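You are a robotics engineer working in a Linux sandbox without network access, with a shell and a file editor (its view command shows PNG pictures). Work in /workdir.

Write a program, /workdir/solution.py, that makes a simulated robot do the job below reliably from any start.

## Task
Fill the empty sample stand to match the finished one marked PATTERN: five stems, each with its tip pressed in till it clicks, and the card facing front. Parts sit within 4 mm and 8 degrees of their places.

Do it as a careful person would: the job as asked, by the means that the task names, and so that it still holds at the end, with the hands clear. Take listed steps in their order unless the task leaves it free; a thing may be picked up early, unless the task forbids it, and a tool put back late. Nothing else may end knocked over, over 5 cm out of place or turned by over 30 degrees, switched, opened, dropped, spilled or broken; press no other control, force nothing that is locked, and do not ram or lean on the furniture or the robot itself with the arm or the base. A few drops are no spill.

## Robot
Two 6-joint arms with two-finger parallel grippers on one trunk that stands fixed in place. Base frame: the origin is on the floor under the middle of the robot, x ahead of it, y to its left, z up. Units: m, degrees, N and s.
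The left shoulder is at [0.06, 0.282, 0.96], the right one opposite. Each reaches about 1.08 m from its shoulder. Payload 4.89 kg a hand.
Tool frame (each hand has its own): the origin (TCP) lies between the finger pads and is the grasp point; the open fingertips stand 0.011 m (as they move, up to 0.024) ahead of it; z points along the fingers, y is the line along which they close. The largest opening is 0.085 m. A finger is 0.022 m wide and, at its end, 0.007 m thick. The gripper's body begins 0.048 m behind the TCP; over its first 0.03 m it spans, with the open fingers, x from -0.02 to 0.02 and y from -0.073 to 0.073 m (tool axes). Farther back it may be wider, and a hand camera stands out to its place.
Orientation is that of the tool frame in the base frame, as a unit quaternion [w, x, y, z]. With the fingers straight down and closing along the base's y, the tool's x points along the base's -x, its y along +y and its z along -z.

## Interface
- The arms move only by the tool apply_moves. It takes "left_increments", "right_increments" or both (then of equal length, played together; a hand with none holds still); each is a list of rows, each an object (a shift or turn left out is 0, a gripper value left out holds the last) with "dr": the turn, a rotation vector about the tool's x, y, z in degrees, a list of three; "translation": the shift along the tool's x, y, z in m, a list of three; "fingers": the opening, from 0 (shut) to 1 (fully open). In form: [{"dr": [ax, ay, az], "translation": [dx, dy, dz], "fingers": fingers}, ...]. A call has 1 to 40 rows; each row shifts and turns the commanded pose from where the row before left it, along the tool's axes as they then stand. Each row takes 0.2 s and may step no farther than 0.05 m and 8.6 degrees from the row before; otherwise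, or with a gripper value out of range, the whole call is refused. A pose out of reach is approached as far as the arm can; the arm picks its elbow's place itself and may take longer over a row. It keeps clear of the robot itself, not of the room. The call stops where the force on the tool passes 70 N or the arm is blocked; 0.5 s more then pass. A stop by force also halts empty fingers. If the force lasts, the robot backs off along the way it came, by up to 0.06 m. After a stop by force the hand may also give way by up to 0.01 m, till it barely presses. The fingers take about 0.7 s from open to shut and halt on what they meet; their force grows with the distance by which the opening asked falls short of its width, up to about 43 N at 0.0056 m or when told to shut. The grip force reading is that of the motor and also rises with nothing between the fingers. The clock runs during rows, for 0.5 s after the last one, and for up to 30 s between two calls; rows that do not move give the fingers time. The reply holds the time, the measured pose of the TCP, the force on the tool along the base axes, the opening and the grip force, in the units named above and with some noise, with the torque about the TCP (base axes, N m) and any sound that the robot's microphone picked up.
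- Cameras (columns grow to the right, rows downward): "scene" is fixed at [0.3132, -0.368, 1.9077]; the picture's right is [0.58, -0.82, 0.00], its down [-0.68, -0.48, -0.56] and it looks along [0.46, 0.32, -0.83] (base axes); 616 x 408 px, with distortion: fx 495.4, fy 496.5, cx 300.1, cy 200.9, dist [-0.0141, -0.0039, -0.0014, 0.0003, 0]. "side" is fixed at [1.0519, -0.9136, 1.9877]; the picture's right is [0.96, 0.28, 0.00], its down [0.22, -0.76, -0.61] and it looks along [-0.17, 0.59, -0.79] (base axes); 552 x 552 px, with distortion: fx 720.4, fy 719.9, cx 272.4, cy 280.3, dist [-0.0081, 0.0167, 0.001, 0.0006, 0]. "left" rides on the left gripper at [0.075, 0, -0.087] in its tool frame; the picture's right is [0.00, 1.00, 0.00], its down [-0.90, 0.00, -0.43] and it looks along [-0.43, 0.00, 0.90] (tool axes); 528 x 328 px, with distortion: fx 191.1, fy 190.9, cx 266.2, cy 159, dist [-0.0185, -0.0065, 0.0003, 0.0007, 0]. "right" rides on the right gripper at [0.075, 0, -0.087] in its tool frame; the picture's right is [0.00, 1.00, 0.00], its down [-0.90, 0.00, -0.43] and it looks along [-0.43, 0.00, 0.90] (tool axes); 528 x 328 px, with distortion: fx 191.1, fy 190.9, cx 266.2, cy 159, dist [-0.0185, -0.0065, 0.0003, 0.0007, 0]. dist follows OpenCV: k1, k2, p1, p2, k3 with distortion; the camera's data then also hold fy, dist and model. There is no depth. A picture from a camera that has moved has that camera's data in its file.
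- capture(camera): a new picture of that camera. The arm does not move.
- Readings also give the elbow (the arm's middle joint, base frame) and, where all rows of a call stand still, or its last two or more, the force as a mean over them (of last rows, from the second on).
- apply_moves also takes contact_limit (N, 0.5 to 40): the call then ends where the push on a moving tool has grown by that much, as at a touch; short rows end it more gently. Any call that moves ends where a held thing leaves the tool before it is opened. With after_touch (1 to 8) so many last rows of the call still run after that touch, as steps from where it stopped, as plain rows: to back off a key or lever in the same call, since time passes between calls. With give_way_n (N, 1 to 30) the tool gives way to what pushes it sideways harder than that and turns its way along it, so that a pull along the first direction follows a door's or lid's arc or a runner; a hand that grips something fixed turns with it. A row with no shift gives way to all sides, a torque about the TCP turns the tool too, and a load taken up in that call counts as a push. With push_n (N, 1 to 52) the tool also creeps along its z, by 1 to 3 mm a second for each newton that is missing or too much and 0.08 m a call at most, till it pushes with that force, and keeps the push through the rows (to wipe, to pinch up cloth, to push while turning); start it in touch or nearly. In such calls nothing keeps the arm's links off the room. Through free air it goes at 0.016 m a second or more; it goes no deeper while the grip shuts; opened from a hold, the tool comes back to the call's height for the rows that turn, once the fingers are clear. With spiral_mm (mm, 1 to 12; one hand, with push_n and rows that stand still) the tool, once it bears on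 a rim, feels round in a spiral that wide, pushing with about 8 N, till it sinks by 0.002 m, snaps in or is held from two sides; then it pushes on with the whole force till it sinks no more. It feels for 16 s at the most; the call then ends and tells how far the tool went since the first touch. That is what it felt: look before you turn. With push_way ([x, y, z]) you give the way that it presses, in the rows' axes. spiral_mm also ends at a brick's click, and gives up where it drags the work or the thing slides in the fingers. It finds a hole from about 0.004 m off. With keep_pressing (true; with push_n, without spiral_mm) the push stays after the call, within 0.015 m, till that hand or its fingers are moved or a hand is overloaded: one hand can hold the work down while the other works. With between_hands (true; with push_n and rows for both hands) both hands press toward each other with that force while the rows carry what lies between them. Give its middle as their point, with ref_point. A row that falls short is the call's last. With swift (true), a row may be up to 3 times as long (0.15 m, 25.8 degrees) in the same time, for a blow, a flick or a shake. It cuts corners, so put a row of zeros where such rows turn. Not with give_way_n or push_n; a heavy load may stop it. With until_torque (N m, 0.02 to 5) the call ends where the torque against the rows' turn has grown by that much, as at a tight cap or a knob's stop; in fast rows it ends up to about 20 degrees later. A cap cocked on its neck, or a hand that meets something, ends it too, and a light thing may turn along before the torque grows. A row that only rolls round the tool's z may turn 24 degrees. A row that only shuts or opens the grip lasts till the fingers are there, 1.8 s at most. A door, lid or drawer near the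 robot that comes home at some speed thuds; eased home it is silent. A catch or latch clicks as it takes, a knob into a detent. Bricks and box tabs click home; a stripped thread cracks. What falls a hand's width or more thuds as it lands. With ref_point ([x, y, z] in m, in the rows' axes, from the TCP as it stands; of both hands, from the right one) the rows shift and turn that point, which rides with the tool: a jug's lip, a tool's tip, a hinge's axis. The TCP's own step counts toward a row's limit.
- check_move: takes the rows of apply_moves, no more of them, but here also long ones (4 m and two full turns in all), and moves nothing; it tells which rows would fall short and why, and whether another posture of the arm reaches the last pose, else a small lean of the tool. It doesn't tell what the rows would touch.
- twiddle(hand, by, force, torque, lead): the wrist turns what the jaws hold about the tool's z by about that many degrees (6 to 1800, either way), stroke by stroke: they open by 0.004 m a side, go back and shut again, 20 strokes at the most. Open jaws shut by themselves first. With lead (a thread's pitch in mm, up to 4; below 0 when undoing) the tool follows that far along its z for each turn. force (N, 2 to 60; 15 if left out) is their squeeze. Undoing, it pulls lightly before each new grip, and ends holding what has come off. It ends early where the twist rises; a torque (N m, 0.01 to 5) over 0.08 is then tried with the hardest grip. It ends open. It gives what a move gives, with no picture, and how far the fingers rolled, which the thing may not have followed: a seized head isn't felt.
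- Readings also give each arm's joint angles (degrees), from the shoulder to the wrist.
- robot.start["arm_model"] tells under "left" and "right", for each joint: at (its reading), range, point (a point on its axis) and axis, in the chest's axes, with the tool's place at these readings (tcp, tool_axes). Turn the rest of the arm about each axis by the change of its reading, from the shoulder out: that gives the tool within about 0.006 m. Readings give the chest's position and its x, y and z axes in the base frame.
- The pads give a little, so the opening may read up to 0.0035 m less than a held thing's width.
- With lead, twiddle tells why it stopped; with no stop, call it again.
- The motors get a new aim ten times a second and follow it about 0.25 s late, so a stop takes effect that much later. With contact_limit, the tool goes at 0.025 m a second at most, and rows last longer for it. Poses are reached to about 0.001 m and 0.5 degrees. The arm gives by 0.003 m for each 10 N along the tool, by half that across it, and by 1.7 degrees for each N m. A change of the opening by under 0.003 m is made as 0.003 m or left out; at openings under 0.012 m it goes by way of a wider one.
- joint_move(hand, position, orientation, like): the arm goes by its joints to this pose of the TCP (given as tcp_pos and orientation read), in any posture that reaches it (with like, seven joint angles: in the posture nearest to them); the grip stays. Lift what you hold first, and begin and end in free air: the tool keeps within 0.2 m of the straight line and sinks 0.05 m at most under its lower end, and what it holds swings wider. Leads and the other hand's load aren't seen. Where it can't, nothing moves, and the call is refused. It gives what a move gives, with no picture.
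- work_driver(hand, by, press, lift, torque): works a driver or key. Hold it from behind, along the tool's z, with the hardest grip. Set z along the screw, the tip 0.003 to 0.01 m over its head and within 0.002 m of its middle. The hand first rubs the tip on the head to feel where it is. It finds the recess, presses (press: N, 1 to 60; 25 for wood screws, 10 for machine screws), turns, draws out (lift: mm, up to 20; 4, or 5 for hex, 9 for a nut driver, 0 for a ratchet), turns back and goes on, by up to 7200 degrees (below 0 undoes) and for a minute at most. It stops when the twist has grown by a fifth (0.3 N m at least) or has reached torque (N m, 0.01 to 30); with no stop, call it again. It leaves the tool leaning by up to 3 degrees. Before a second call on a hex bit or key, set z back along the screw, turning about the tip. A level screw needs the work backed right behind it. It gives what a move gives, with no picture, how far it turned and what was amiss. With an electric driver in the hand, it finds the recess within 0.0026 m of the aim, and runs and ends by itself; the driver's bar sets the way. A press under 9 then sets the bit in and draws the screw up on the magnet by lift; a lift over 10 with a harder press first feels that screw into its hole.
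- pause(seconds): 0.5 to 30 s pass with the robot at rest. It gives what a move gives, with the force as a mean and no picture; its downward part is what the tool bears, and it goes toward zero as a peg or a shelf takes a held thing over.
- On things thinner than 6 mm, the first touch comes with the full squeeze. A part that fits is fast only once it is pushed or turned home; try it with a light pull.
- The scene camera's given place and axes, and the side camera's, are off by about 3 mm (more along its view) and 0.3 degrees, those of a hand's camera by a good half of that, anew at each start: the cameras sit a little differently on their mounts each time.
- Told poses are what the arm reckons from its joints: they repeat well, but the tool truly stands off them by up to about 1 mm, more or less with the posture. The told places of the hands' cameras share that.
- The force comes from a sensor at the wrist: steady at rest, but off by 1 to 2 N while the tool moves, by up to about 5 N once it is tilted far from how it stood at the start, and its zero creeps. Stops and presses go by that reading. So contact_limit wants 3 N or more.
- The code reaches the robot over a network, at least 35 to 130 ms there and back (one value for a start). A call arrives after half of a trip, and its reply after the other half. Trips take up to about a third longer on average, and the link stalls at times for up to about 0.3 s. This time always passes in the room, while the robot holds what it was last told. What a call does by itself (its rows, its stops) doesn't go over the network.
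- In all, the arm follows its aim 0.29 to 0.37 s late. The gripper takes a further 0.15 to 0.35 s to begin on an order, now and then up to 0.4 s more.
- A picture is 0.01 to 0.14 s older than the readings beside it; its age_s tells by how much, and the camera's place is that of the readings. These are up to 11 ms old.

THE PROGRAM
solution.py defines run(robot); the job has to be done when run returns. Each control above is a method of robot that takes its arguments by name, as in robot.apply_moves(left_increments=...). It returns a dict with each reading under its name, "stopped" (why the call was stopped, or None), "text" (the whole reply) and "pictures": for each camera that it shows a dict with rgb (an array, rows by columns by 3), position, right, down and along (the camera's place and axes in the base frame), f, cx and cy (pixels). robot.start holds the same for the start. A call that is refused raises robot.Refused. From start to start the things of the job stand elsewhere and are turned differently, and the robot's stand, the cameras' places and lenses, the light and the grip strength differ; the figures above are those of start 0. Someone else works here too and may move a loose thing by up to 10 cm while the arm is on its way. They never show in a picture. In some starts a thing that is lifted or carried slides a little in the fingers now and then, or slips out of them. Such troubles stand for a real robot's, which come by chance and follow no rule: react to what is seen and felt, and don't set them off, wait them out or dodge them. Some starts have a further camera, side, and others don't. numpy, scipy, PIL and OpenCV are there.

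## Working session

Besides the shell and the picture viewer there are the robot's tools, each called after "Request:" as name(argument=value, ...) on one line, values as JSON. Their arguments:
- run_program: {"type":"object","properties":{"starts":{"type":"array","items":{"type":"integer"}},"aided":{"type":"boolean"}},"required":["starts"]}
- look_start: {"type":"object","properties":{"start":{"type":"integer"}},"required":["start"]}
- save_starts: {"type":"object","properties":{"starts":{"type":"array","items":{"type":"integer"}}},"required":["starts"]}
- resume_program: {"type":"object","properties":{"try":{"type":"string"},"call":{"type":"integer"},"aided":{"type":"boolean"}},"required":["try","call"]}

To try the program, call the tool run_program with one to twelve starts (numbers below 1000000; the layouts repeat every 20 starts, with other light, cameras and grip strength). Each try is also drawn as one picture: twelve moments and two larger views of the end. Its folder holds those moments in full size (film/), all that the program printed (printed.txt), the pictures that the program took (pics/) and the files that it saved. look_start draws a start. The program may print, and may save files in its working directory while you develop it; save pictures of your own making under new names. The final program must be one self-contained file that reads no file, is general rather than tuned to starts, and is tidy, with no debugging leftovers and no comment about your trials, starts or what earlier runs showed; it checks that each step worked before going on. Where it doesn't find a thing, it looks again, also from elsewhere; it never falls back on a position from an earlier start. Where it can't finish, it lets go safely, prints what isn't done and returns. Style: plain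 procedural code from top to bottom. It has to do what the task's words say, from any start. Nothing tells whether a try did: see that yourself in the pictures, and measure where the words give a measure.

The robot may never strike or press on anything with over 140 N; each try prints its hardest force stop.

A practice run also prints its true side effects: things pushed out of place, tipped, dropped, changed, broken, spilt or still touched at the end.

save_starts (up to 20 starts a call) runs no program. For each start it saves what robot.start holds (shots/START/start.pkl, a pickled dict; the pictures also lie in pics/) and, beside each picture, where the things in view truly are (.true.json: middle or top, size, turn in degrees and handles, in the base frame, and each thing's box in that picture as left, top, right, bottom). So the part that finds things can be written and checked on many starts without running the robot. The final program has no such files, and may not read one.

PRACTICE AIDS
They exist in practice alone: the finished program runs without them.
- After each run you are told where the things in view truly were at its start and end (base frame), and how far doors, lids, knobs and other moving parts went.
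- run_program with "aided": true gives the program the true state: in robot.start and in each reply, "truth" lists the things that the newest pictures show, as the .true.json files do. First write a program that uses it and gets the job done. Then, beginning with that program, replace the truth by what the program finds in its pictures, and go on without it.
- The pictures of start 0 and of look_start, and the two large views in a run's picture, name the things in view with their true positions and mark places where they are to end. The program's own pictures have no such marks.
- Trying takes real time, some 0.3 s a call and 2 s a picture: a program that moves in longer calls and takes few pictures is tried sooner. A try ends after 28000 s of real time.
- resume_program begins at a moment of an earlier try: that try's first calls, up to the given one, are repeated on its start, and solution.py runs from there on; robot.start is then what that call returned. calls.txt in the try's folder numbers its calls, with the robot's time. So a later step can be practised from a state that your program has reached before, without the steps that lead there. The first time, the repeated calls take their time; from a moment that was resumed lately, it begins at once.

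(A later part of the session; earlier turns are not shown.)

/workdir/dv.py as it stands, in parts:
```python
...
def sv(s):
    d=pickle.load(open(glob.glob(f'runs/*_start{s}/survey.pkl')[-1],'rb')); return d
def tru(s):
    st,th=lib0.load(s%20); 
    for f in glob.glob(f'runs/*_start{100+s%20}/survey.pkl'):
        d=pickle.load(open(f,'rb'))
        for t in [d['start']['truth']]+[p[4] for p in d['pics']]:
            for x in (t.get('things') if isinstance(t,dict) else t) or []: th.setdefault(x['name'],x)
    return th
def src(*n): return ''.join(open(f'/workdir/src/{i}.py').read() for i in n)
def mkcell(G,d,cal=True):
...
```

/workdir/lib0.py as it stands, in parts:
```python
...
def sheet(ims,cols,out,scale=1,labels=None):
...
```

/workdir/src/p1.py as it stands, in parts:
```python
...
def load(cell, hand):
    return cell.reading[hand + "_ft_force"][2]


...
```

Request:
run_program(starts=[110,111,112,113,114,115,116,117,118,119], aided=true)

```text
start 110: the program ran to its end; ended at 45 s after 26 calls; force stops 0; side effects: none; picture: runs/015_start110/film.png
truly, at the start (base frame, m): empty sample stand middle [0.699, -0.056, 0.765], turned -87.0 degrees; header card middle [0.757, -0.348, 0.808], turned -86.0 degrees; pink sample stem middle [0.617, 0.146, 0.784], turned -88.0 degrees; white sample stem middle [0.612, 0.284, 0.784], turned -88.0 degrees; blue sample stem middle [0.618, 0.1, 0.784], turned -88.0 degrees; gold sample stem middle [0.613, 0.238, 0.784], turned -88.0 degrees; green sample stem middle [0.615, 0.192, 0.784], turned -88.0 degrees; mascara brush middle [0.776, -0.12, 0.754], turned -123.0 degrees; silicone tip middle [0.709, -0.483, 0.756], turned -6.0 degrees; large flocked tip middle [0.685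, -0.395, 0.774], turned -86.0 degrees; steel ball tip middle [0.682, -0.353, 0.771], turned -86.0 degrees; lip brush middle [0.769, -0.196, 0.754], turned -176.0 degrees; tip board middle [0.717, -0.351, 0.765], turned -86.0 degrees; stem board middle [0.615, 0.192, 0.756], turned -88.0 degrees; finished wand middle [0.897, -0.347, 0.763], turned 96.0 degrees; finished wand middle [0.897, -0.314, 0.763], turned 92.0 degrees
truly, at the end (base frame, m): empty sample stand middle [0.699, -0.056, 0.765], turned -87.0 degrees; header card middle [0.757, -0.348, 0.808], turned -86.0 degrees; pink sample stem middle [0.617, 0.146, 0.784], turned -88.0 degrees; white sample stem middle [0.612, 0.284, 0.784], turned -88.0 degrees; blue sample stem middle [0.618, 0.1, 0.784], turned -88.0 degrees; gold sample stem middle [0.613, 0.238, 0.784], turned -88.0 degrees; green sample stem middle [0.615, 0.192, 0.784], turned -88.0 degrees; mascara brush middle [0.776, -0.12, 0.754], turned -123.0 degrees; silicone tip middle [0.709, -0.483, 0.756], turned -6.0 degrees; large flocked tip middle [0.685, -0.395, 0.774], turned -86.0 degrees; steel ball tip middle [0.682, -0.353, 0.771], turned -86.0 degrees; lip brush middle [0.769, -0.196, 0.754], turned -176.0 degrees; flocked tip middle [0.594, 0.578, 0.757], turned -6.0 degrees; flocked tip middle [0.604, 0.557, 0.757], turned -71.0 degrees; flocked tip middle [0.623, 0.546, 0.757], turned -97.0 degrees; flocked tip middle [0.613, 0.579, 0.757], turned -67.0 degrees
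truly, parts that move: right press trigger slides from 0 (shut) to 3 (open) mm: -0 at the start, -0 to -0 on the way, -0 at the end; staking pin slides from 0 (shut) to 6 (open) mm: -0 at the start, -0 to -0 on the way, -0 at the end
pattern [0.752 0.228 9.   ] 2.0181958861649036
stand [ 0.7   -0.056  3.   ] 0.752939160913229
tip board [ 0.704 -0.348  3.   ] 1.055538633838296
stem board [0.616 0.192 3.   ] 1.2224847078323364
left [0.574 0.004 0.91 ] 25
left [0.714 0.004 0.92 ] 0
left [0.574 0.248 0.91 ] 25
left [0.714 0.248 0.92 ] 0
right [ 0.574 -0.258  0.91 ] 25
right [ 0.714 -0.258  0.92 ] 0
right [ 0.574 -0.458  0.91 ] 25
right [ 0.714 -0.458  0.92 ] 0

start 111: the program ran to its end; ended at 44 s after 26 calls; force stops 0; side effects: none; picture: runs/015_start111/film.png
truly, at the start (base frame, m): empty sample stand middle [0.884, 0.022, 0.765], turned -76.0 degrees; header card middle [0.899, -0.241, 0.808], turned -87.0 degrees; pink sample stem middle [0.761, 0.255, 0.784], turned -78.0 degrees; white sample stem middle [0.733, 0.391, 0.784], turned -78.0 degrees; blue sample stem middle [0.77, 0.21, 0.784], turned -78.0 degrees; gold sample stem middle [0.742, 0.345, 0.784], turned -78.0 degrees; green sample stem middle [0.751, 0.3, 0.784], turned -78.0 degrees; mascara brush middle [0.879, -0.45, 0.754], turned -137.0 degrees; silicone tip middle [0.828, -0.329, 0.773], turned -87.0 degrees; large flocked tip middle [0.826, -0.287, 0.774], turned -87.0 degrees; steel ball tip middle [0.824, -0.245, 0.771], turned -87.0 degrees; lip brush middle [0.754, -0.04, 0.754], turned -114.0 degrees; stem board middle [0.751, 0.3, 0.756], turned -78.0 degrees
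truly, at the end (base frame, m): empty sample stand middle [0.884, 0.022, 0.765], turned -76.0 degrees; header card middle [0.899, -0.241, 0.808], turned -87.0 degrees; pink sample stem middle [0.761, 0.255, 0.784], turned -78.0 degrees; white sample stem middle [0.733, 0.391, 0.784], turned -78.0 degrees; blue sample stem middle [0.77, 0.21, 0.784], turned -78.0 degrees; gold sample stem middle [0.742, 0.345, 0.784], turned -78.0 degrees; green sample stem middle [0.751, 0.3, 0.784], turned -78.0 degrees; mascara brush middle [0.879, -0.45, 0.754], turned -137.0 degrees; silicone tip middle [0.828, -0.329, 0.773], turned -87.0 degrees; large flocked tip middle [0.826, -0.287, 0.774], turned -87.0 degrees; steel ball tip middle [0.824, -0.245, 0.771], turned -87.0 degrees; lip brush middle [0.754, -0.04, 0.754], turned -114.0 degrees; flocked tip middle [0.754, 0.657, 0.757], turned -71.0 degrees; flocked tip middle [0.744, 0.678, 0.757], turned -6.0 degrees; flocked tip middle [0.773, 0.646, 0.757], turned -97.0 degrees; flocked tip middle [0.764, 0.679, 0.757], turned -67.0 degrees
truly, parts that move: right press trigger slides from 0 (shut) to 3 (open) mm: -0 at the start, -0 to -0 on the way, -0 at the end; staking pin slides from 0 (shut) to 6 (open) mm: -0 at the start, -0 to -0 on the way, -0 at the end
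pattern [0.912 0.332 6.   ] 1.822349138557911
stand [ 0.872  0.02  12.   ] 0.8342740759253502
tip board [ 0.86  -0.244  3.   ] 1.1912580239586532
stem board [ 0.748  0.3   12.   ] 1.088180884718895
left [0.73 0.08 0.91] 25
left [0.87 0.08 0.92] 0
left [0.73  0.352 0.91 ] 25
left [0.87  0.352 0.92 ] 0
right [ 0.73  -0.154  0.91 ] 25
right [ 0.87  -0.154  0.92 ] 0
right [ 0.73  -0.354  0.91 ] 25
right [ 0.87  -0.354  0.92 ] 0

start 112: the program ran to its end; ended at 46 s after 26 calls; force stops 0; side effects: none; picture: runs/015_start112/film.png
truly, at the start (base frame, m): empty sample stand middle [0.768, -0.098, 0.765], turned -97.0 degrees; header card middle [0.801, -0.341, 0.808], turned -83.0 degrees; pink sample stem middle [0.64, 0.172, 0.784], turned -113.0 degrees; white sample stem middle [0.695, 0.299, 0.784], turned -113.0 degrees; blue sample stem middle [0.622, 0.13, 0.784], turned -113.0 degrees; gold sample stem middle [0.677, 0.257, 0.784], turned -113.0 degrees; green sample stem middle [0.659, 0.214, 0.784], turned -113.0 degrees; mascara brush middle [0.704, 0.073, 0.754], turned 113.0 degrees; silicone tip middle [0.737, -0.434, 0.773], turned -83.0 degrees; large flocked tip middle [0.732, -0.392, 0.774], turned -83.0 degrees; steel ball tip middle [0.727, -0.35, 0.771], turned -83.0 degrees; lip brush middle [0.671, -0.101, 0.754], turned -127.0 degrees; stem board middle [0.659, 0.214, 0.756], turned -113.0 degrees; tip board middle [0.761, -0.346, 0.765], turned -83.0 degrees; pattern stand middle [0.809, 0.176, 0.803], turned -91.0 degrees; finished wand middle [0.947, -0.314, 0.763], turned 92.0 degrees
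truly, at the end (base frame, m): empty sample stand middle [0.768, -0.098, 0.765], turned -97.0 degrees; header card middle [0.801, -0.341, 0.808], turned -83.0 degrees; pink sample stem middle [0.64, 0.172, 0.784], turned -113.0 degrees; white sample stem middle [0.695, 0.299, 0.784], turned -113.0 degrees; blue sample stem middle [0.622, 0.13, 0.784], turned -113.0 degrees; gold sample stem middle [0.677, 0.257, 0.784], turned -113.0 degrees; green sample stem middle [0.659, 0.214, 0.784], turned -113.0 degrees; mascara brush middle [0.704, 0.073, 0.754], turned 113.0 degrees; silicone tip middle [0.737, -0.434, 0.773], turned -83.0 degrees; large flocked tip middle [0.732, -0.392, 0.774], turned -83.0 degrees; steel ball tip middle [0.727, -0.35, 0.771], turned -83.0 degrees; lip brush middle [0.671, -0.101, 0.754], turned -127.0 degrees; flocked tip middle [0.644, 0.578, 0.757], turned -6.0 degrees; flocked tip middle [0.654, 0.557, 0.757], turned -71.0 degrees; flocked tip middle [0.664, 0.579, 0.757], turned -67.0 degrees; flocked tip middle [0.673, 0.546, 0.757], turned -97.0 degrees
truly, parts that move: right press trigger slides from 0 (shut) to 3 (open) mm: -0 at the start, -0 to -0 on the way, -0 at the end; staking pin slides from 0 (shut) to 6 (open) mm: -0 at the start, -0 to -0 on the way, -0 at the end
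pattern [0.82  0.172 0.   ] 1.9144462421536446
stand [ 0.756 -0.092 -9.   ] 0.7781261950731277
tip board [ 0.744 -0.34   6.   ] 0.9568647630512714
stem board [  0.656   0.216 -24.   ] 1.042715847492218
left [ 0.614 -0.032  0.91 ] 25
left [ 0.754 -0.032  0.92 ] 0
left [0.614 0.192 0.91 ] 25
left [0.754 0.192 0.92 ] 0
right [ 0.614 -0.25   0.91 ] 25
right [ 0.754 -0.25   0.92 ] 0
right [ 0.614 -0.45   0.91 ] 25
right [ 0.754 -0.45   0.92 ] 0

start 113: the program ran to its end; ended at 45 s after 26 calls; force stops 0; side effects: none; picture: runs/015_start113/film.png
truly, at the start (base frame, m): empty sample stand middle [0.803, -0.083, 0.765], turned -79.0 degrees; header card middle [0.806, -0.38, 0.808], turned -90.0 degrees; pink sample stem middle [0.667, 0.096, 0.784], turned -93.0 degrees; white sample stem middle [0.675, 0.234, 0.784], turned -93.0 degrees; blue sample stem middle [0.665, 0.05, 0.784], turned -93.0 degrees; gold sample stem middle [0.672, 0.188, 0.784], turned -93.0 degrees; green sample stem middle [0.67, 0.142, 0.784], turned -93.0 degrees; mascara brush middle [0.609, -0.273, 0.754], turned 154.0 degrees; silicone tip middle [0.646, -0.533, 0.756], turned -129.0 degrees; large flocked tip middle [0.731, -0.422, 0.774], turned -90.0 degrees; steel ball tip middle [0.731, -0.38, 0.771], turned -90.0 degrees; lip brush middle [0.698, -0.523, 0.754], turned -40.0 degrees; stem board middle [0.67, 0.142, 0.756], turned -93.0 degrees; pattern stand middle [0.793, 0.171, 0.803], turned -99.0 degrees; tip board middle [0.766, -0.38, 0.765], turned -90.0 degrees; flocked tip middle [0.654, 0.507, 0.757], turned -71.0 degrees
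truly, at the end (base frame, m): empty sample stand middle [0.803, -0.083, 0.765], turned -79.0 degrees; header card middle [0.806, -0.38, 0.808], turned -90.0 degrees; pink sample stem middle [0.667, 0.096, 0.784], turned -93.0 degrees; white sample stem middle [0.675, 0.234, 0.784], turned -93.0 degrees; blue sample stem middle [0.665, 0.05, 0.784], turned -93.0 degrees; gold sample stem middle [0.672, 0.188, 0.784], turned -93.0 degrees; green sample stem middle [0.67, 0.142, 0.784], turned -93.0 degrees; mascara brush middle [0.609, -0.273, 0.754], turned 154.0 degrees; silicone tip middle [0.646, -0.533, 0.756], turned -129.0 degrees; large flocked tip middle [0.731, -0.422, 0.774], turned -90.0 degrees; steel ball tip middle [0.731, -0.38, 0.771], turned -90.0 degrees; lip brush middle [0.698, -0.523, 0.754], turned -40.0 degrees; flocked tip middle [0.644, 0.528, 0.757], turned -6.0 degrees; flocked tip middle [0.654, 0.507, 0.757], turned -71.0 degrees; flocked tip middle [0.664, 0.529, 0.757], turned -67.0 degrees; flocked tip middle [0.673, 0.496, 0.757], turned -97.0 degrees
truly, parts that move: right press trigger slides from 0 (shut) to 3 (open) mm: -0 at the start, -0 to -0 on the way, -0 at the end; staking pin slides from 0 (shut) to 6 (open) mm: -0 at the start, -0 to -0 on the way, -0 at the end
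pattern [ 0.804  0.168 -9.   ] 1.9121725372970104
stand [ 0.788 -0.084 12.   ] 0.7768838927149773
tip board [ 0.748 -0.368 -3.   ] 1.0470509584993124
stem board [ 0.668  0.14  -3.   ] 1.1581065952777863
left [ 0.618 -0.024  0.91 ] 25
left [ 0.758 -0.024  0.92 ] 0
left [0.618 0.188 0.91 ] 25
left [0.758 0.188 0.92 ] 0
right [ 0.618 -0.278  0.91 ] 25
right [ 0.758 -0.278  0.92 ] 0
right [ 0.618 -0.478  0.91 ] 25
right [ 0.758 -0.478  0.92 ] 0

start 114: the program ran to its end; ended at 46 s after 26 calls; force stops 0; side effects: none; picture: runs/015_start114/film.png
truly, at the start (base frame, m): empty sample stand middle [0.849, 0.088, 0.765], turned -78.0 degrees; header card middle [0.854, -0.173, 0.808], turned -99.0 degrees; pink sample stem middle [0.731, 0.299, 0.784], turned -90.0 degrees; white sample stem middle [0.731, 0.437, 0.784], turned -90.0 degrees; blue sample stem middle [0.731, 0.252, 0.784], turned -90.0 degrees; gold sample stem middle [0.731, 0.391, 0.784], turned -90.0 degrees; green sample stem middle [0.731, 0.345, 0.784], turned -90.0 degrees; mascara brush middle [0.694, -0.131, 0.754], turned 120.0 degrees; silicone tip middle [0.692, -0.326, 0.756], turned -19.0 degrees; large flocked tip middle [0.773, -0.202, 0.774], turned -99.0 degrees; steel ball tip middle [0.78, -0.161, 0.771], turned -99.0 degrees; lip brush middle [0.861, -0.343, 0.754], turned -120.0 degrees; stem board middle [0.731, 0.345, 0.756], turned -90.0 degrees; pattern stand middle [0.852, 0.352, 0.803], turned -92.0 degrees; tip board middle [0.814, -0.167, 0.765], turned -99.0 degrees; applicator wand middle [0.959, 0.536, 0.763], turned 179.0 degrees
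truly, at the end (base frame, m): empty sample stand middle [0.849, 0.088, 0.765], turned -78.0 degrees; header card middle [0.854, -0.173, 0.808], turned -99.0 degrees; pink sample stem middle [0.731, 0.299, 0.784], turned -90.0 degrees; white sample stem middle [0.731, 0.437, 0.784], turned -90.0 degrees; blue sample stem middle [0.731, 0.252, 0.784], turned -90.0 degrees; gold sample stem middle [0.731, 0.391, 0.784], turned -90.0 degrees; green sample stem middle [0.731, 0.345, 0.784], turned -90.0 degrees; mascara brush middle [0.694, -0.131, 0.754], turned 120.0 degrees; silicone tip middle [0.692, -0.326, 0.756], turned -19.0 degrees; lip brush middle [0.861, -0.343, 0.754], turned -120.0 degrees; stem board middle [0.731, 0.345, 0.756], turned -90.0 degrees; flocked tip middle [0.704, 0.707, 0.757], turned -71.0 degrees; flocked tip middle [0.694, 0.728, 0.757], turned -6.0 degrees; flocked tip middle [0.723, 0.696, 0.757], turned -97.0 degrees; flocked tip middle [0.714, 0.729, 0.757], turned -67.0 degrees; flocked tip middle [0.737, 0.703, 0.757], turned -111.0 degrees
truly, parts that move: right press trigger slides from 0 (shut) to 3 (open) mm: -0 at the start, -0 to -0 on the way, -0 at the end; staking pin slides from 0 (shut) to 6 (open) mm: -0 at the start, -0 to -0 on the way, -0 at the end
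pattern [ 0.864  0.356 -3.   ] 1.8309313654899597
stand [ 0.836  0.084 12.   ] 0.8043743334710598
tip board [ 0.812 -0.168 -9.   ] 0.988658182322979
stem board [0.728 0.344 0.   ] 1.0990842208266258
left [0.682 0.144 0.91 ] 25
left [0.822 0.144 0.92 ] 0
left [0.682 0.376 0.91 ] 25
left [0.822 0.376 0.92 ] 0
right [ 0.682 -0.078  0.91 ] 25
right [ 0.822 -0.078  0.92 ] 0
right [ 0.682 -0.278  0.91 ] 25
right [ 0.822 -0.278  0.92 ] 0

start 115: the program ran to its end; ended at 44 s after 26 calls; force stops 0; side effects: none; picture: runs/015_start115/film.png
truly, at the start (base frame, m): empty sample stand middle [0.683, -0.082, 0.765], turned -100.0 degrees; header card middle [0.706, -0.33, 0.808], turned -90.0 degrees; pink sample stem middle [0.581, 0.149, 0.784], turned -90.0 degrees; white sample stem middle [0.581, 0.287, 0.784], turned -90.0 degrees; blue sample stem middle [0.581, 0.102, 0.784], turned -90.0 degrees; gold sample stem middle [0.581, 0.241, 0.784], turned -90.0 degrees; green sample stem middle [0.581, 0.195, 0.784], turned -90.0 degrees; mascara brush middle [0.509, -0.166, 0.754], turned 164.0 degrees; silicone tip middle [0.584, -0.5, 0.756], turned 88.0 degrees; large flocked tip middle [0.631, -0.372, 0.774], turned -90.0 degrees; steel ball tip middle [0.631, -0.33, 0.771], turned -90.0 degrees; lip brush middle [0.569, -0.349, 0.754], turned -154.0 degrees; tip board middle [0.666, -0.33, 0.765], turned -90.0 degrees; stem board middle [0.581, 0.195, 0.756], turned -90.0 degrees; pattern stand middle [0.673, 0.184, 0.803], turned -90.0 degrees; finished wand middle [0.847, -0.314, 0.763], turned 92.0 degrees
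truly, at the end (base frame, m): empty sample stand middle [0.683, -0.082, 0.765], turned -100.0 degrees; header card middle [0.706, -0.33, 0.808], turned -90.0 degrees; pink sample stem middle [0.581, 0.149, 0.784], turned -90.0 degrees; white sample stem middle [0.581, 0.287, 0.784], turned -90.0 degrees; blue sample stem middle [0.581, 0.102, 0.784], turned -90.0 degrees; gold sample stem middle [0.581, 0.241, 0.784], turned -90.0 degrees; green sample stem middle [0.581, 0.195, 0.784], turned -90.0 degrees; mascara brush middle [0.509, -0.166, 0.754], turned 164.0 degrees; silicone tip middle [0.584, -0.5, 0.756], turned 88.0 degrees; lip brush middle [0.569, -0.349, 0.754], turned -154.0 degrees; flocked tip middle [0.554, 0.557, 0.757], turned -71.0 degrees; flocked tip middle [0.544, 0.578, 0.757], turned -6.0 degrees; flocked tip middle [0.573, 0.546, 0.757], turned -97.0 degrees; flocked tip middle [0.564, 0.579, 0.757], turned -67.0 degrees; flocked tip middle [0.587, 0.553, 0.757], turned -111.0 degrees; flocked tip middle [0.581, 0.573, 0.757], turned -70.0 degrees
truly, parts that move: right press trigger slides from 0 (shut) to 3 (open) mm: -0 at the start, -0 to -0 on the way, -0 at the end; staking pin slides from 0 (shut) to 6 (open) mm: -0 at the start, -0 to -0 on the way, -0 at the end
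pattern [0.684 0.18  0.   ] 2.1790087670087814
stand [ 0.684 -0.08  -9.   ] 0.7379809096455574
tip board [ 0.664 -0.332  0.   ] 0.9249493852257729
stem board [0.58  0.196 0.   ] 1.1429487466812134
left [ 0.534 -0.02   0.91 ] 25
left [ 0.674 -0.02   0.92 ] 0
left [0.534 0.2   0.91 ] 25
left [0.674 0.2   0.92 ] 0
right [ 0.534 -0.242  0.91 ] 25
right [ 0.674 -0.242  0.92 ] 0
right [ 0.534 -0.442  0.91 ] 25
right [ 0.674 -0.442  0.92 ] 0

start 116: the program ran to its end; ended at 46 s after 26 calls; force stops 0; side effects: none; picture: runs/015_start116/film.png
truly, at the start (base frame, m): empty sample stand middle [0.798, -0.066, 0.765], turned -72.0 degrees; header card middle [0.856, -0.33, 0.808], turned -90.0 degrees; pink sample stem middle [0.717, 0.143, 0.784], turned -74.0 degrees; white sample stem middle [0.679, 0.276, 0.784], turned -74.0 degrees; blue sample stem middle [0.73, 0.099, 0.784], turned -74.0 degrees; gold sample stem middle [0.692, 0.232, 0.784], turned -74.0 degrees; green sample stem middle [0.705, 0.187, 0.784], turned -74.0 degrees; mascara brush middle [0.667, -0.291, 0.754], turned 169.0 degrees; silicone tip middle [0.718, -0.471, 0.756], turned 75.0 degrees; large flocked tip middle [0.781, -0.372, 0.774], turned -90.0 degrees; steel ball tip middle [0.781, -0.33, 0.771], turned -90.0 degrees; lip brush middle [0.693, -0.142, 0.754], turned 88.0 degrees; tip board middle [0.816, -0.33, 0.765], turned -90.0 degrees; stem board middle [0.705, 0.187, 0.756], turned -74.0 degrees; pattern stand middle [0.84, 0.19, 0.803], turned -84.0 degrees
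truly, at the end (base frame, m): empty sample stand middle [0.798, -0.066, 0.765], turned -72.0 degrees; header card middle [0.856, -0.33, 0.808], turned -90.0 degrees; pink sample stem middle [0.717, 0.143, 0.784], turned -74.0 degrees; white sample stem middle [0.679, 0.276, 0.784], turned -74.0 degrees; blue sample stem middle [0.73, 0.099, 0.784], turned -74.0 degrees; gold sample stem middle [0.692, 0.232, 0.784], turned -74.0 degrees; green sample stem middle [0.705, 0.187, 0.784], turned -74.0 degrees; mascara brush middle [0.667, -0.291, 0.754], turned 169.0 degrees; silicone tip middle [0.718, -0.471, 0.756], turned 75.0 degrees; large flocked tip middle [0.781, -0.372, 0.774], turned -90.0 degrees; steel ball tip middle [0.781, -0.33, 0.771], turned -90.0 degrees; lip brush middle [0.693, -0.142, 0.754], turned 88.0 degrees; flocked tip middle [0.694, 0.578, 0.757], turned -6.0 degrees; flocked tip middle [0.704, 0.557, 0.757], turned -71.0 degrees; flocked tip middle [0.714, 0.579, 0.757], turned -67.0 degrees; flocked tip middle [0.723, 0.546, 0.757], turned -97.0 degrees
truly, parts that move: right press trigger slides from 0 (shut) to 3 (open) mm: -0 at the start, -0 to -0 on the way, -0 at the end; staking pin slides from 0 (shut) to 6 (open) mm: -0 at the start, -0 to -0 on the way, -0 at the end
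pattern [0.852 0.188 6.   ] 1.841151274740696
stand [ 0.788 -0.072 18.   ] 0.7905750051140785
tip board [ 0.796 -0.328  0.   ] 1.04938337020576
stem board [ 0.704  0.184 15.   ] 1.1493992283940315
left [ 0.666 -0.012  0.91 ] 25
left [ 0.806 -0.012  0.92 ] 0
left [0.666 0.208 0.91 ] 25
left [0.806 0.208 0.92 ] 0
right [ 0.666 -0.238  0.91 ] 25
right [ 0.806 -0.238  0.92 ] 0
right [ 0.666 -0.438  0.91 ] 25
right [ 0.806 -0.438  0.92 ] 0

start 117: the program ran to its end; ended at 46 s after 26 calls; force stops 0; side effects: none; picture: runs/015_start117/film.png
truly, at the start (base frame, m): empty sample stand middle [0.849, 0.047, 0.765], turned -77.0 degrees; header card middle [0.853, -0.234, 0.808], turned -87.0 degrees; pink sample stem middle [0.719, 0.252, 0.784], turned -88.0 degrees; white sample stem middle [0.714, 0.391, 0.784], turned -88.0 degrees; blue sample stem middle [0.721, 0.206, 0.784], turned -88.0 degrees; gold sample stem middle [0.716, 0.344, 0.784], turned -88.0 degrees; green sample stem middle [0.717, 0.298, 0.784], turned -88.0 degrees; mascara brush middle [0.724, 0.086, 0.754], turned -144.0 degrees; silicone tip middle [0.799, -0.361, 0.756], turned -86.0 degrees; large flocked tip middle [0.78, -0.28, 0.774], turned -87.0 degrees; steel ball tip middle [0.778, -0.238, 0.771], turned -87.0 degrees; lip brush middle [0.697, -0.227, 0.754], turned -151.0 degrees; stem board middle [0.717, 0.298, 0.756], turned -88.0 degrees; pattern stand middle [0.854, 0.334, 0.803], turned -87.0 degrees; tip tray middle [0.745, 0.669, 0.757], turned 0.0 degrees; applicator wand middle [0.959, 0.486, 0.763], turned 179.0 degrees
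truly, at the end (base frame, m): empty sample stand middle [0.849, 0.047, 0.765], turned -77.0 degrees; header card middle [0.853, -0.234, 0.808], turned -87.0 degrees; pink sample stem middle [0.719, 0.252, 0.784], turned -88.0 degrees; white sample stem middle [0.714, 0.391, 0.784], turned -88.0 degrees; blue sample stem middle [0.721, 0.206, 0.784], turned -88.0 degrees; gold sample stem middle [0.716, 0.344, 0.784], turned -88.0 degrees; green sample stem middle [0.717, 0.298, 0.784], turned -88.0 degrees; mascara brush middle [0.724, 0.086, 0.754], turned -144.0 degrees; silicone tip middle [0.799, -0.361, 0.756], turned -86.0 degrees; large flocked tip middle [0.78, -0.28, 0.774], turned -87.0 degrees; steel ball tip middle [0.778, -0.238, 0.771], turned -87.0 degrees; lip brush middle [0.697, -0.227, 0.754], turned -151.0 degrees; flocked tip middle [0.704, 0.657, 0.757], turned -71.0 degrees; flocked tip middle [0.694, 0.678, 0.757], turned -6.0 degrees; flocked tip middle [0.723, 0.646, 0.757], turned -97.0 degrees; flocked tip middle [0.713, 0.679, 0.757], turned -67.0 degrees
truly, parts that move: right press trigger slides from 0 (shut) to 3 (open) mm: -0 at the start, -0 to -0 on the way, -0 at the end; staking pin slides from 0 (shut) to 6 (open) mm: -0 at the start, -0 to -0 on the way, -0 at the end
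pattern [0.864 0.328 3.   ] 1.8746787160634995
stand [ 0.836  0.04  12.   ] 0.7771566435694695
tip board [ 0.812 -0.24   3.   ] 0.8398772100917995
stem board [0.716 0.296 3.   ] 1.117722898721695
left [0.682 0.1   0.91 ] 25
left [0.822 0.1   0.92 ] 0
left [0.682 0.348 0.91 ] 25
left [0.822 0.348 0.92 ] 0
right [ 0.682 -0.15   0.91 ] 25
right [ 0.822 -0.15   0.92 ] 0
right [ 0.682 -0.35   0.91 ] 25
right [ 0.822 -0.35   0.92 ] 0

start 118: the program ran to its end; ended at 47 s after 26 calls; force stops 0; side effects: none; picture: runs/015_start118/film.png
truly, at the start (base frame, m): empty sample stand middle [0.853, -0.114, 0.765], turned -103.0 degrees; header card middle [0.902, -0.37, 0.808], turned -90.0 degrees; pink sample stem middle [0.763, 0.098, 0.784], turned -92.0 degrees; white sample stem middle [0.768, 0.236, 0.784], turned -92.0 degrees; blue sample stem middle [0.761, 0.052, 0.784], turned -92.0 degrees; gold sample stem middle [0.766, 0.19, 0.784], turned -92.0 degrees; green sample stem middle [0.764, 0.144, 0.784], turned -92.0 degrees; mascara brush middle [0.948, -0.347, 0.754], turned 167.0 degrees; silicone tip middle [0.778, -0.442, 0.756], turned -90.0 degrees; large flocked tip middle [0.827, -0.412, 0.774], turned -90.0 degrees; steel ball tip middle [0.827, -0.371, 0.771], turned -90.0 degrees; lip brush middle [0.765, -0.086, 0.754], turned -28.0 degrees; stem board middle [0.764, 0.144, 0.756], turned -92.0 degrees; flocked tip middle [0.754, 0.507, 0.757], turned -71.0 degrees; flocked tip middle [0.763, 0.529, 0.757], turned -67.0 degrees; pattern stand middle [0.885, 0.177, 0.803], turned -85.0 degrees
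truly, at the end (base frame, m): empty sample stand middle [0.853, -0.114, 0.765], turned -103.0 degrees; header card middle [0.902, -0.37, 0.808], turned -90.0 degrees; pink sample stem middle [0.763, 0.098, 0.784], turned -92.0 degrees; white sample stem middle [0.768, 0.236, 0.784], turned -92.0 degrees; blue sample stem middle [0.761, 0.052, 0.784], turned -92.0 degrees; gold sample stem middle [0.766, 0.19, 0.784], turned -92.0 degrees; green sample stem middle [0.764, 0.144, 0.784], turned -92.0 degrees; mascara brush middle [0.948, -0.347, 0.754], turned 167.0 degrees; silicone tip middle [0.778, -0.442, 0.756], turned -90.0 degrees; large flocked tip middle [0.827, -0.412, 0.774], turned -90.0 degrees; steel ball tip middle [0.827, -0.371, 0.771], turned -90.0 degrees; lip brush middle [0.765, -0.086, 0.754], turned -28.0 degrees; flocked tip middle [0.744, 0.528, 0.757], turned -6.0 degrees; flocked tip middle [0.754, 0.507, 0.757], turned -71.0 degrees; flocked tip middle [0.763, 0.529, 0.757], turned -67.0 degrees; flocked tip middle [0.773, 0.496, 0.757], turned -97.0 degrees
truly, parts that move: right press trigger slides from 0 (shut) to 3 (open) mm: -0 at the start, -0 to -0 on the way, -0 at the end; staking pin slides from 0 (shut) to 6 (open) mm: -0 at the start, -0 to -0 on the way, -0 at the end
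pattern [0.896 0.172 3.   ] 1.8488625437021255
stand [  0.84  -0.12 -12.  ] 0.79928407818079
tip board [ 0.868 -0.372  0.   ] 1.1976288706064224
stem board [ 0.764  0.144 -3.   ] 1.0439988002181053
left [ 0.738 -0.06   0.91 ] 25
left [ 0.878 -0.06   0.92 ] 20
left [0.738 0.192 0.91 ] 25
left [0.878 0.192 0.92 ] 0
right [ 0.738 -0.282  0.91 ] 25
right [ 0.878 -0.282  0.92 ] 0
right [ 0.738 -0.482  0.91 ] 25
right [ 0.878 -0.482  0.92 ] 0

start 119: the program ran to its end; ended at 46 s after 26 calls; force stops 0; side effects: none; picture: runs/015_start119/film.png
truly, at the start (base frame, m): empty sample stand middle [0.791, -0.074, 0.765], turned -96.0 degrees; header card middle [0.798, -0.325, 0.808], turned -92.0 degrees; pink sample stem middle [0.666, 0.129, 0.784], turned -79.0 degrees; white sample stem middle [0.64, 0.265, 0.784], turned -79.0 degrees; blue sample stem middle [0.674, 0.084, 0.784], turned -79.0 degrees; gold sample stem middle [0.649, 0.22, 0.784], turned -79.0 degrees; green sample stem middle [0.657, 0.175, 0.784], turned -79.0 degrees; mascara brush middle [0.662, -0.251, 0.754], turned -143.0 degrees; silicone tip middle [0.72, -0.407, 0.773], turned -92.0 degrees; large flocked tip middle [0.722, -0.365, 0.774], turned -92.0 degrees; steel ball tip middle [0.723, -0.323, 0.771], turned -92.0 degrees; lip brush middle [0.844, -0.238, 0.754], turned -6.0 degrees; stem board middle [0.657, 0.175, 0.756], turned -79.0 degrees; tip board middle [0.758, -0.324, 0.765], turned -92.0 degrees; pattern stand middle [0.803, 0.216, 0.803], turned -84.0 degrees; flocked tip middle [0.681, 0.573, 0.757], turned -70.0 degrees
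truly, at the end (base frame, m): empty sample stand middle [0.791, -0.074, 0.765], turned -96.0 degrees; header card middle [0.798, -0.325, 0.808], turned -92.0 degrees; pink sample stem middle [0.666, 0.129, 0.784], turned -79.0 degrees; white sample stem middle [0.64, 0.265, 0.784], turned -79.0 degrees; blue sample stem middle [0.674, 0.084, 0.784], turned -79.0 degrees; gold sample stem middle [0.649, 0.22, 0.784], turned -79.0 degrees; green sample stem middle [0.657, 0.175, 0.784], turned -79.0 degrees; mascara brush middle [0.662, -0.251, 0.754], turned -143.0 degrees; silicone tip middle [0.72, -0.407, 0.773], turned -92.0 degrees; large flocked tip middle [0.722, -0.365, 0.774], turned -92.0 degrees; steel ball tip middle [0.723, -0.323, 0.771], turned -92.0 degrees; lip brush middle [0.844, -0.238, 0.754], turned -6.0 degrees; flocked tip middle [0.644, 0.578, 0.757], turned -6.0 degrees; flocked tip middle [0.654, 0.557, 0.757], turned -71.0 degrees; flocked tip middle [0.664, 0.579, 0.757], turned -67.0 degrees; flocked tip middle [0.673, 0.546, 0.757], turned -97.0 degrees
truly, parts that move: right press trigger slides from 0 (shut) to 3 (open) mm: -0 at the start, -0 to -0 on the way, -0 at the end; staking pin slides from 0 (shut) to 6 (open) mm: -0 at the start, -0 to -0 on the way, -0 at the end
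pattern [0.816 0.212 6.   ] 1.8881486654281616
stand [ 0.78  -0.072 -6.   ] 0.7731795758008957
tip board [ 0.756 -0.324 -3.   ] 0.9173988527618349
stem board [0.656 0.176 9.   ] 1.0841709077358246
left [ 0.626 -0.012  0.91 ] 25
left [ 0.766 -0.012  0.92 ] 0
left [0.626 0.232 0.91 ] 25
left [0.766 0.232 0.92 ] 0
right [ 0.626 -0.234  0.91 ] 25
right [ 0.766 -0.234  0.92 ] 0
right [ 0.626 -0.434  0.91 ] 25
right [ 0.766 -0.434  0.92 ] 0
```

```bash
cd /workdir && cat >> dv.py <<'E'

def logs(s,run='*'):
    return pickle.load(open(sorted(glob.glob(f'runs/{run}_start{s}/log.pkl'))[-1],'rb'))
def things(d):
    t=d.get('truth') if isinstance(d,dict) else None
    return {x['name']:x for x in ((t.get('things') if isinstance(t,dict) else t) or [])} if t else {}
def survey_data(G,s):
    """cell, near pics, survey pics, truth"""
    if s<110:
        cell,p=mkcell(G,sv(s)); return cell,p[:4],p[4:],tru(s)
    L=logs(s,'015'); st=L[0][2]; r=st; T={}; P=[]
    for n,k,d in L:
        for a,b in things(d).items(): T.setdefault(a,b)
        if n=='capture': P.append(('near' if len(P)<4 else 'far',k['camera'],d['pictures'][k['camera']],r,None))
        else: r=d
    cell,p=mkcell(G,{'start':st,'startpics':st['pictures'],'pics':P}); return cell,p[:4],p[4:],T
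TN={'pink stem':'pink sample stem','white stem':'white sample stem','blue stem':'blue sample stem','gold stem':'gold sample stem','green stem':'green sample stem','flocked tip':'large flocked tip','pattern':'pattern stand','stand':'empty sample stand','card':'header card'}
def draw(G,pic,bodies,im=None,col=(0,255,0),scale=3):
    if im is None: im=cv2.resize(pic.raw['rgb'],None,fx=scale,fy=scale,interpolation=cv2.INTER_CUBIC)
    for b in bodies:
        if ((b-pic.eye)@pic.axes[2]).min()<0.005: continue
        q=(G['project'](pic,b)+0.5)*scale-0.5
        cv2.polylines(im,[cv2.convexHull(np.round(q*16).astype(np.int32))],True,col,1,cv2.LINE_AA,4)
    return im
def crop(G,pic,im,pt,r=40,scale=3):
    c=((G['project'](pic,np.array(pt,float))+0.5)*scale).astype(int); r*=scale
    c=np.clip(c,0,[im.shape[1],im.shape[0]])
    im=np.pad(im,((r,r),(r,r),(0,0))); return im[c[1]:c[1]+2*r,c[0]:c[0]+2*r]
E
cat > t4.py <<'E'
from dv import *
import sys
exec(src('p1','p2','p3'))
cell,near,far,T=survey_data(globals(),int(sys.argv[1]))
sheet([p.raw['rgb'] for p in far],2,'v/a.png',1.3)
E
python t4.py 110
```

```text
(no output)
```

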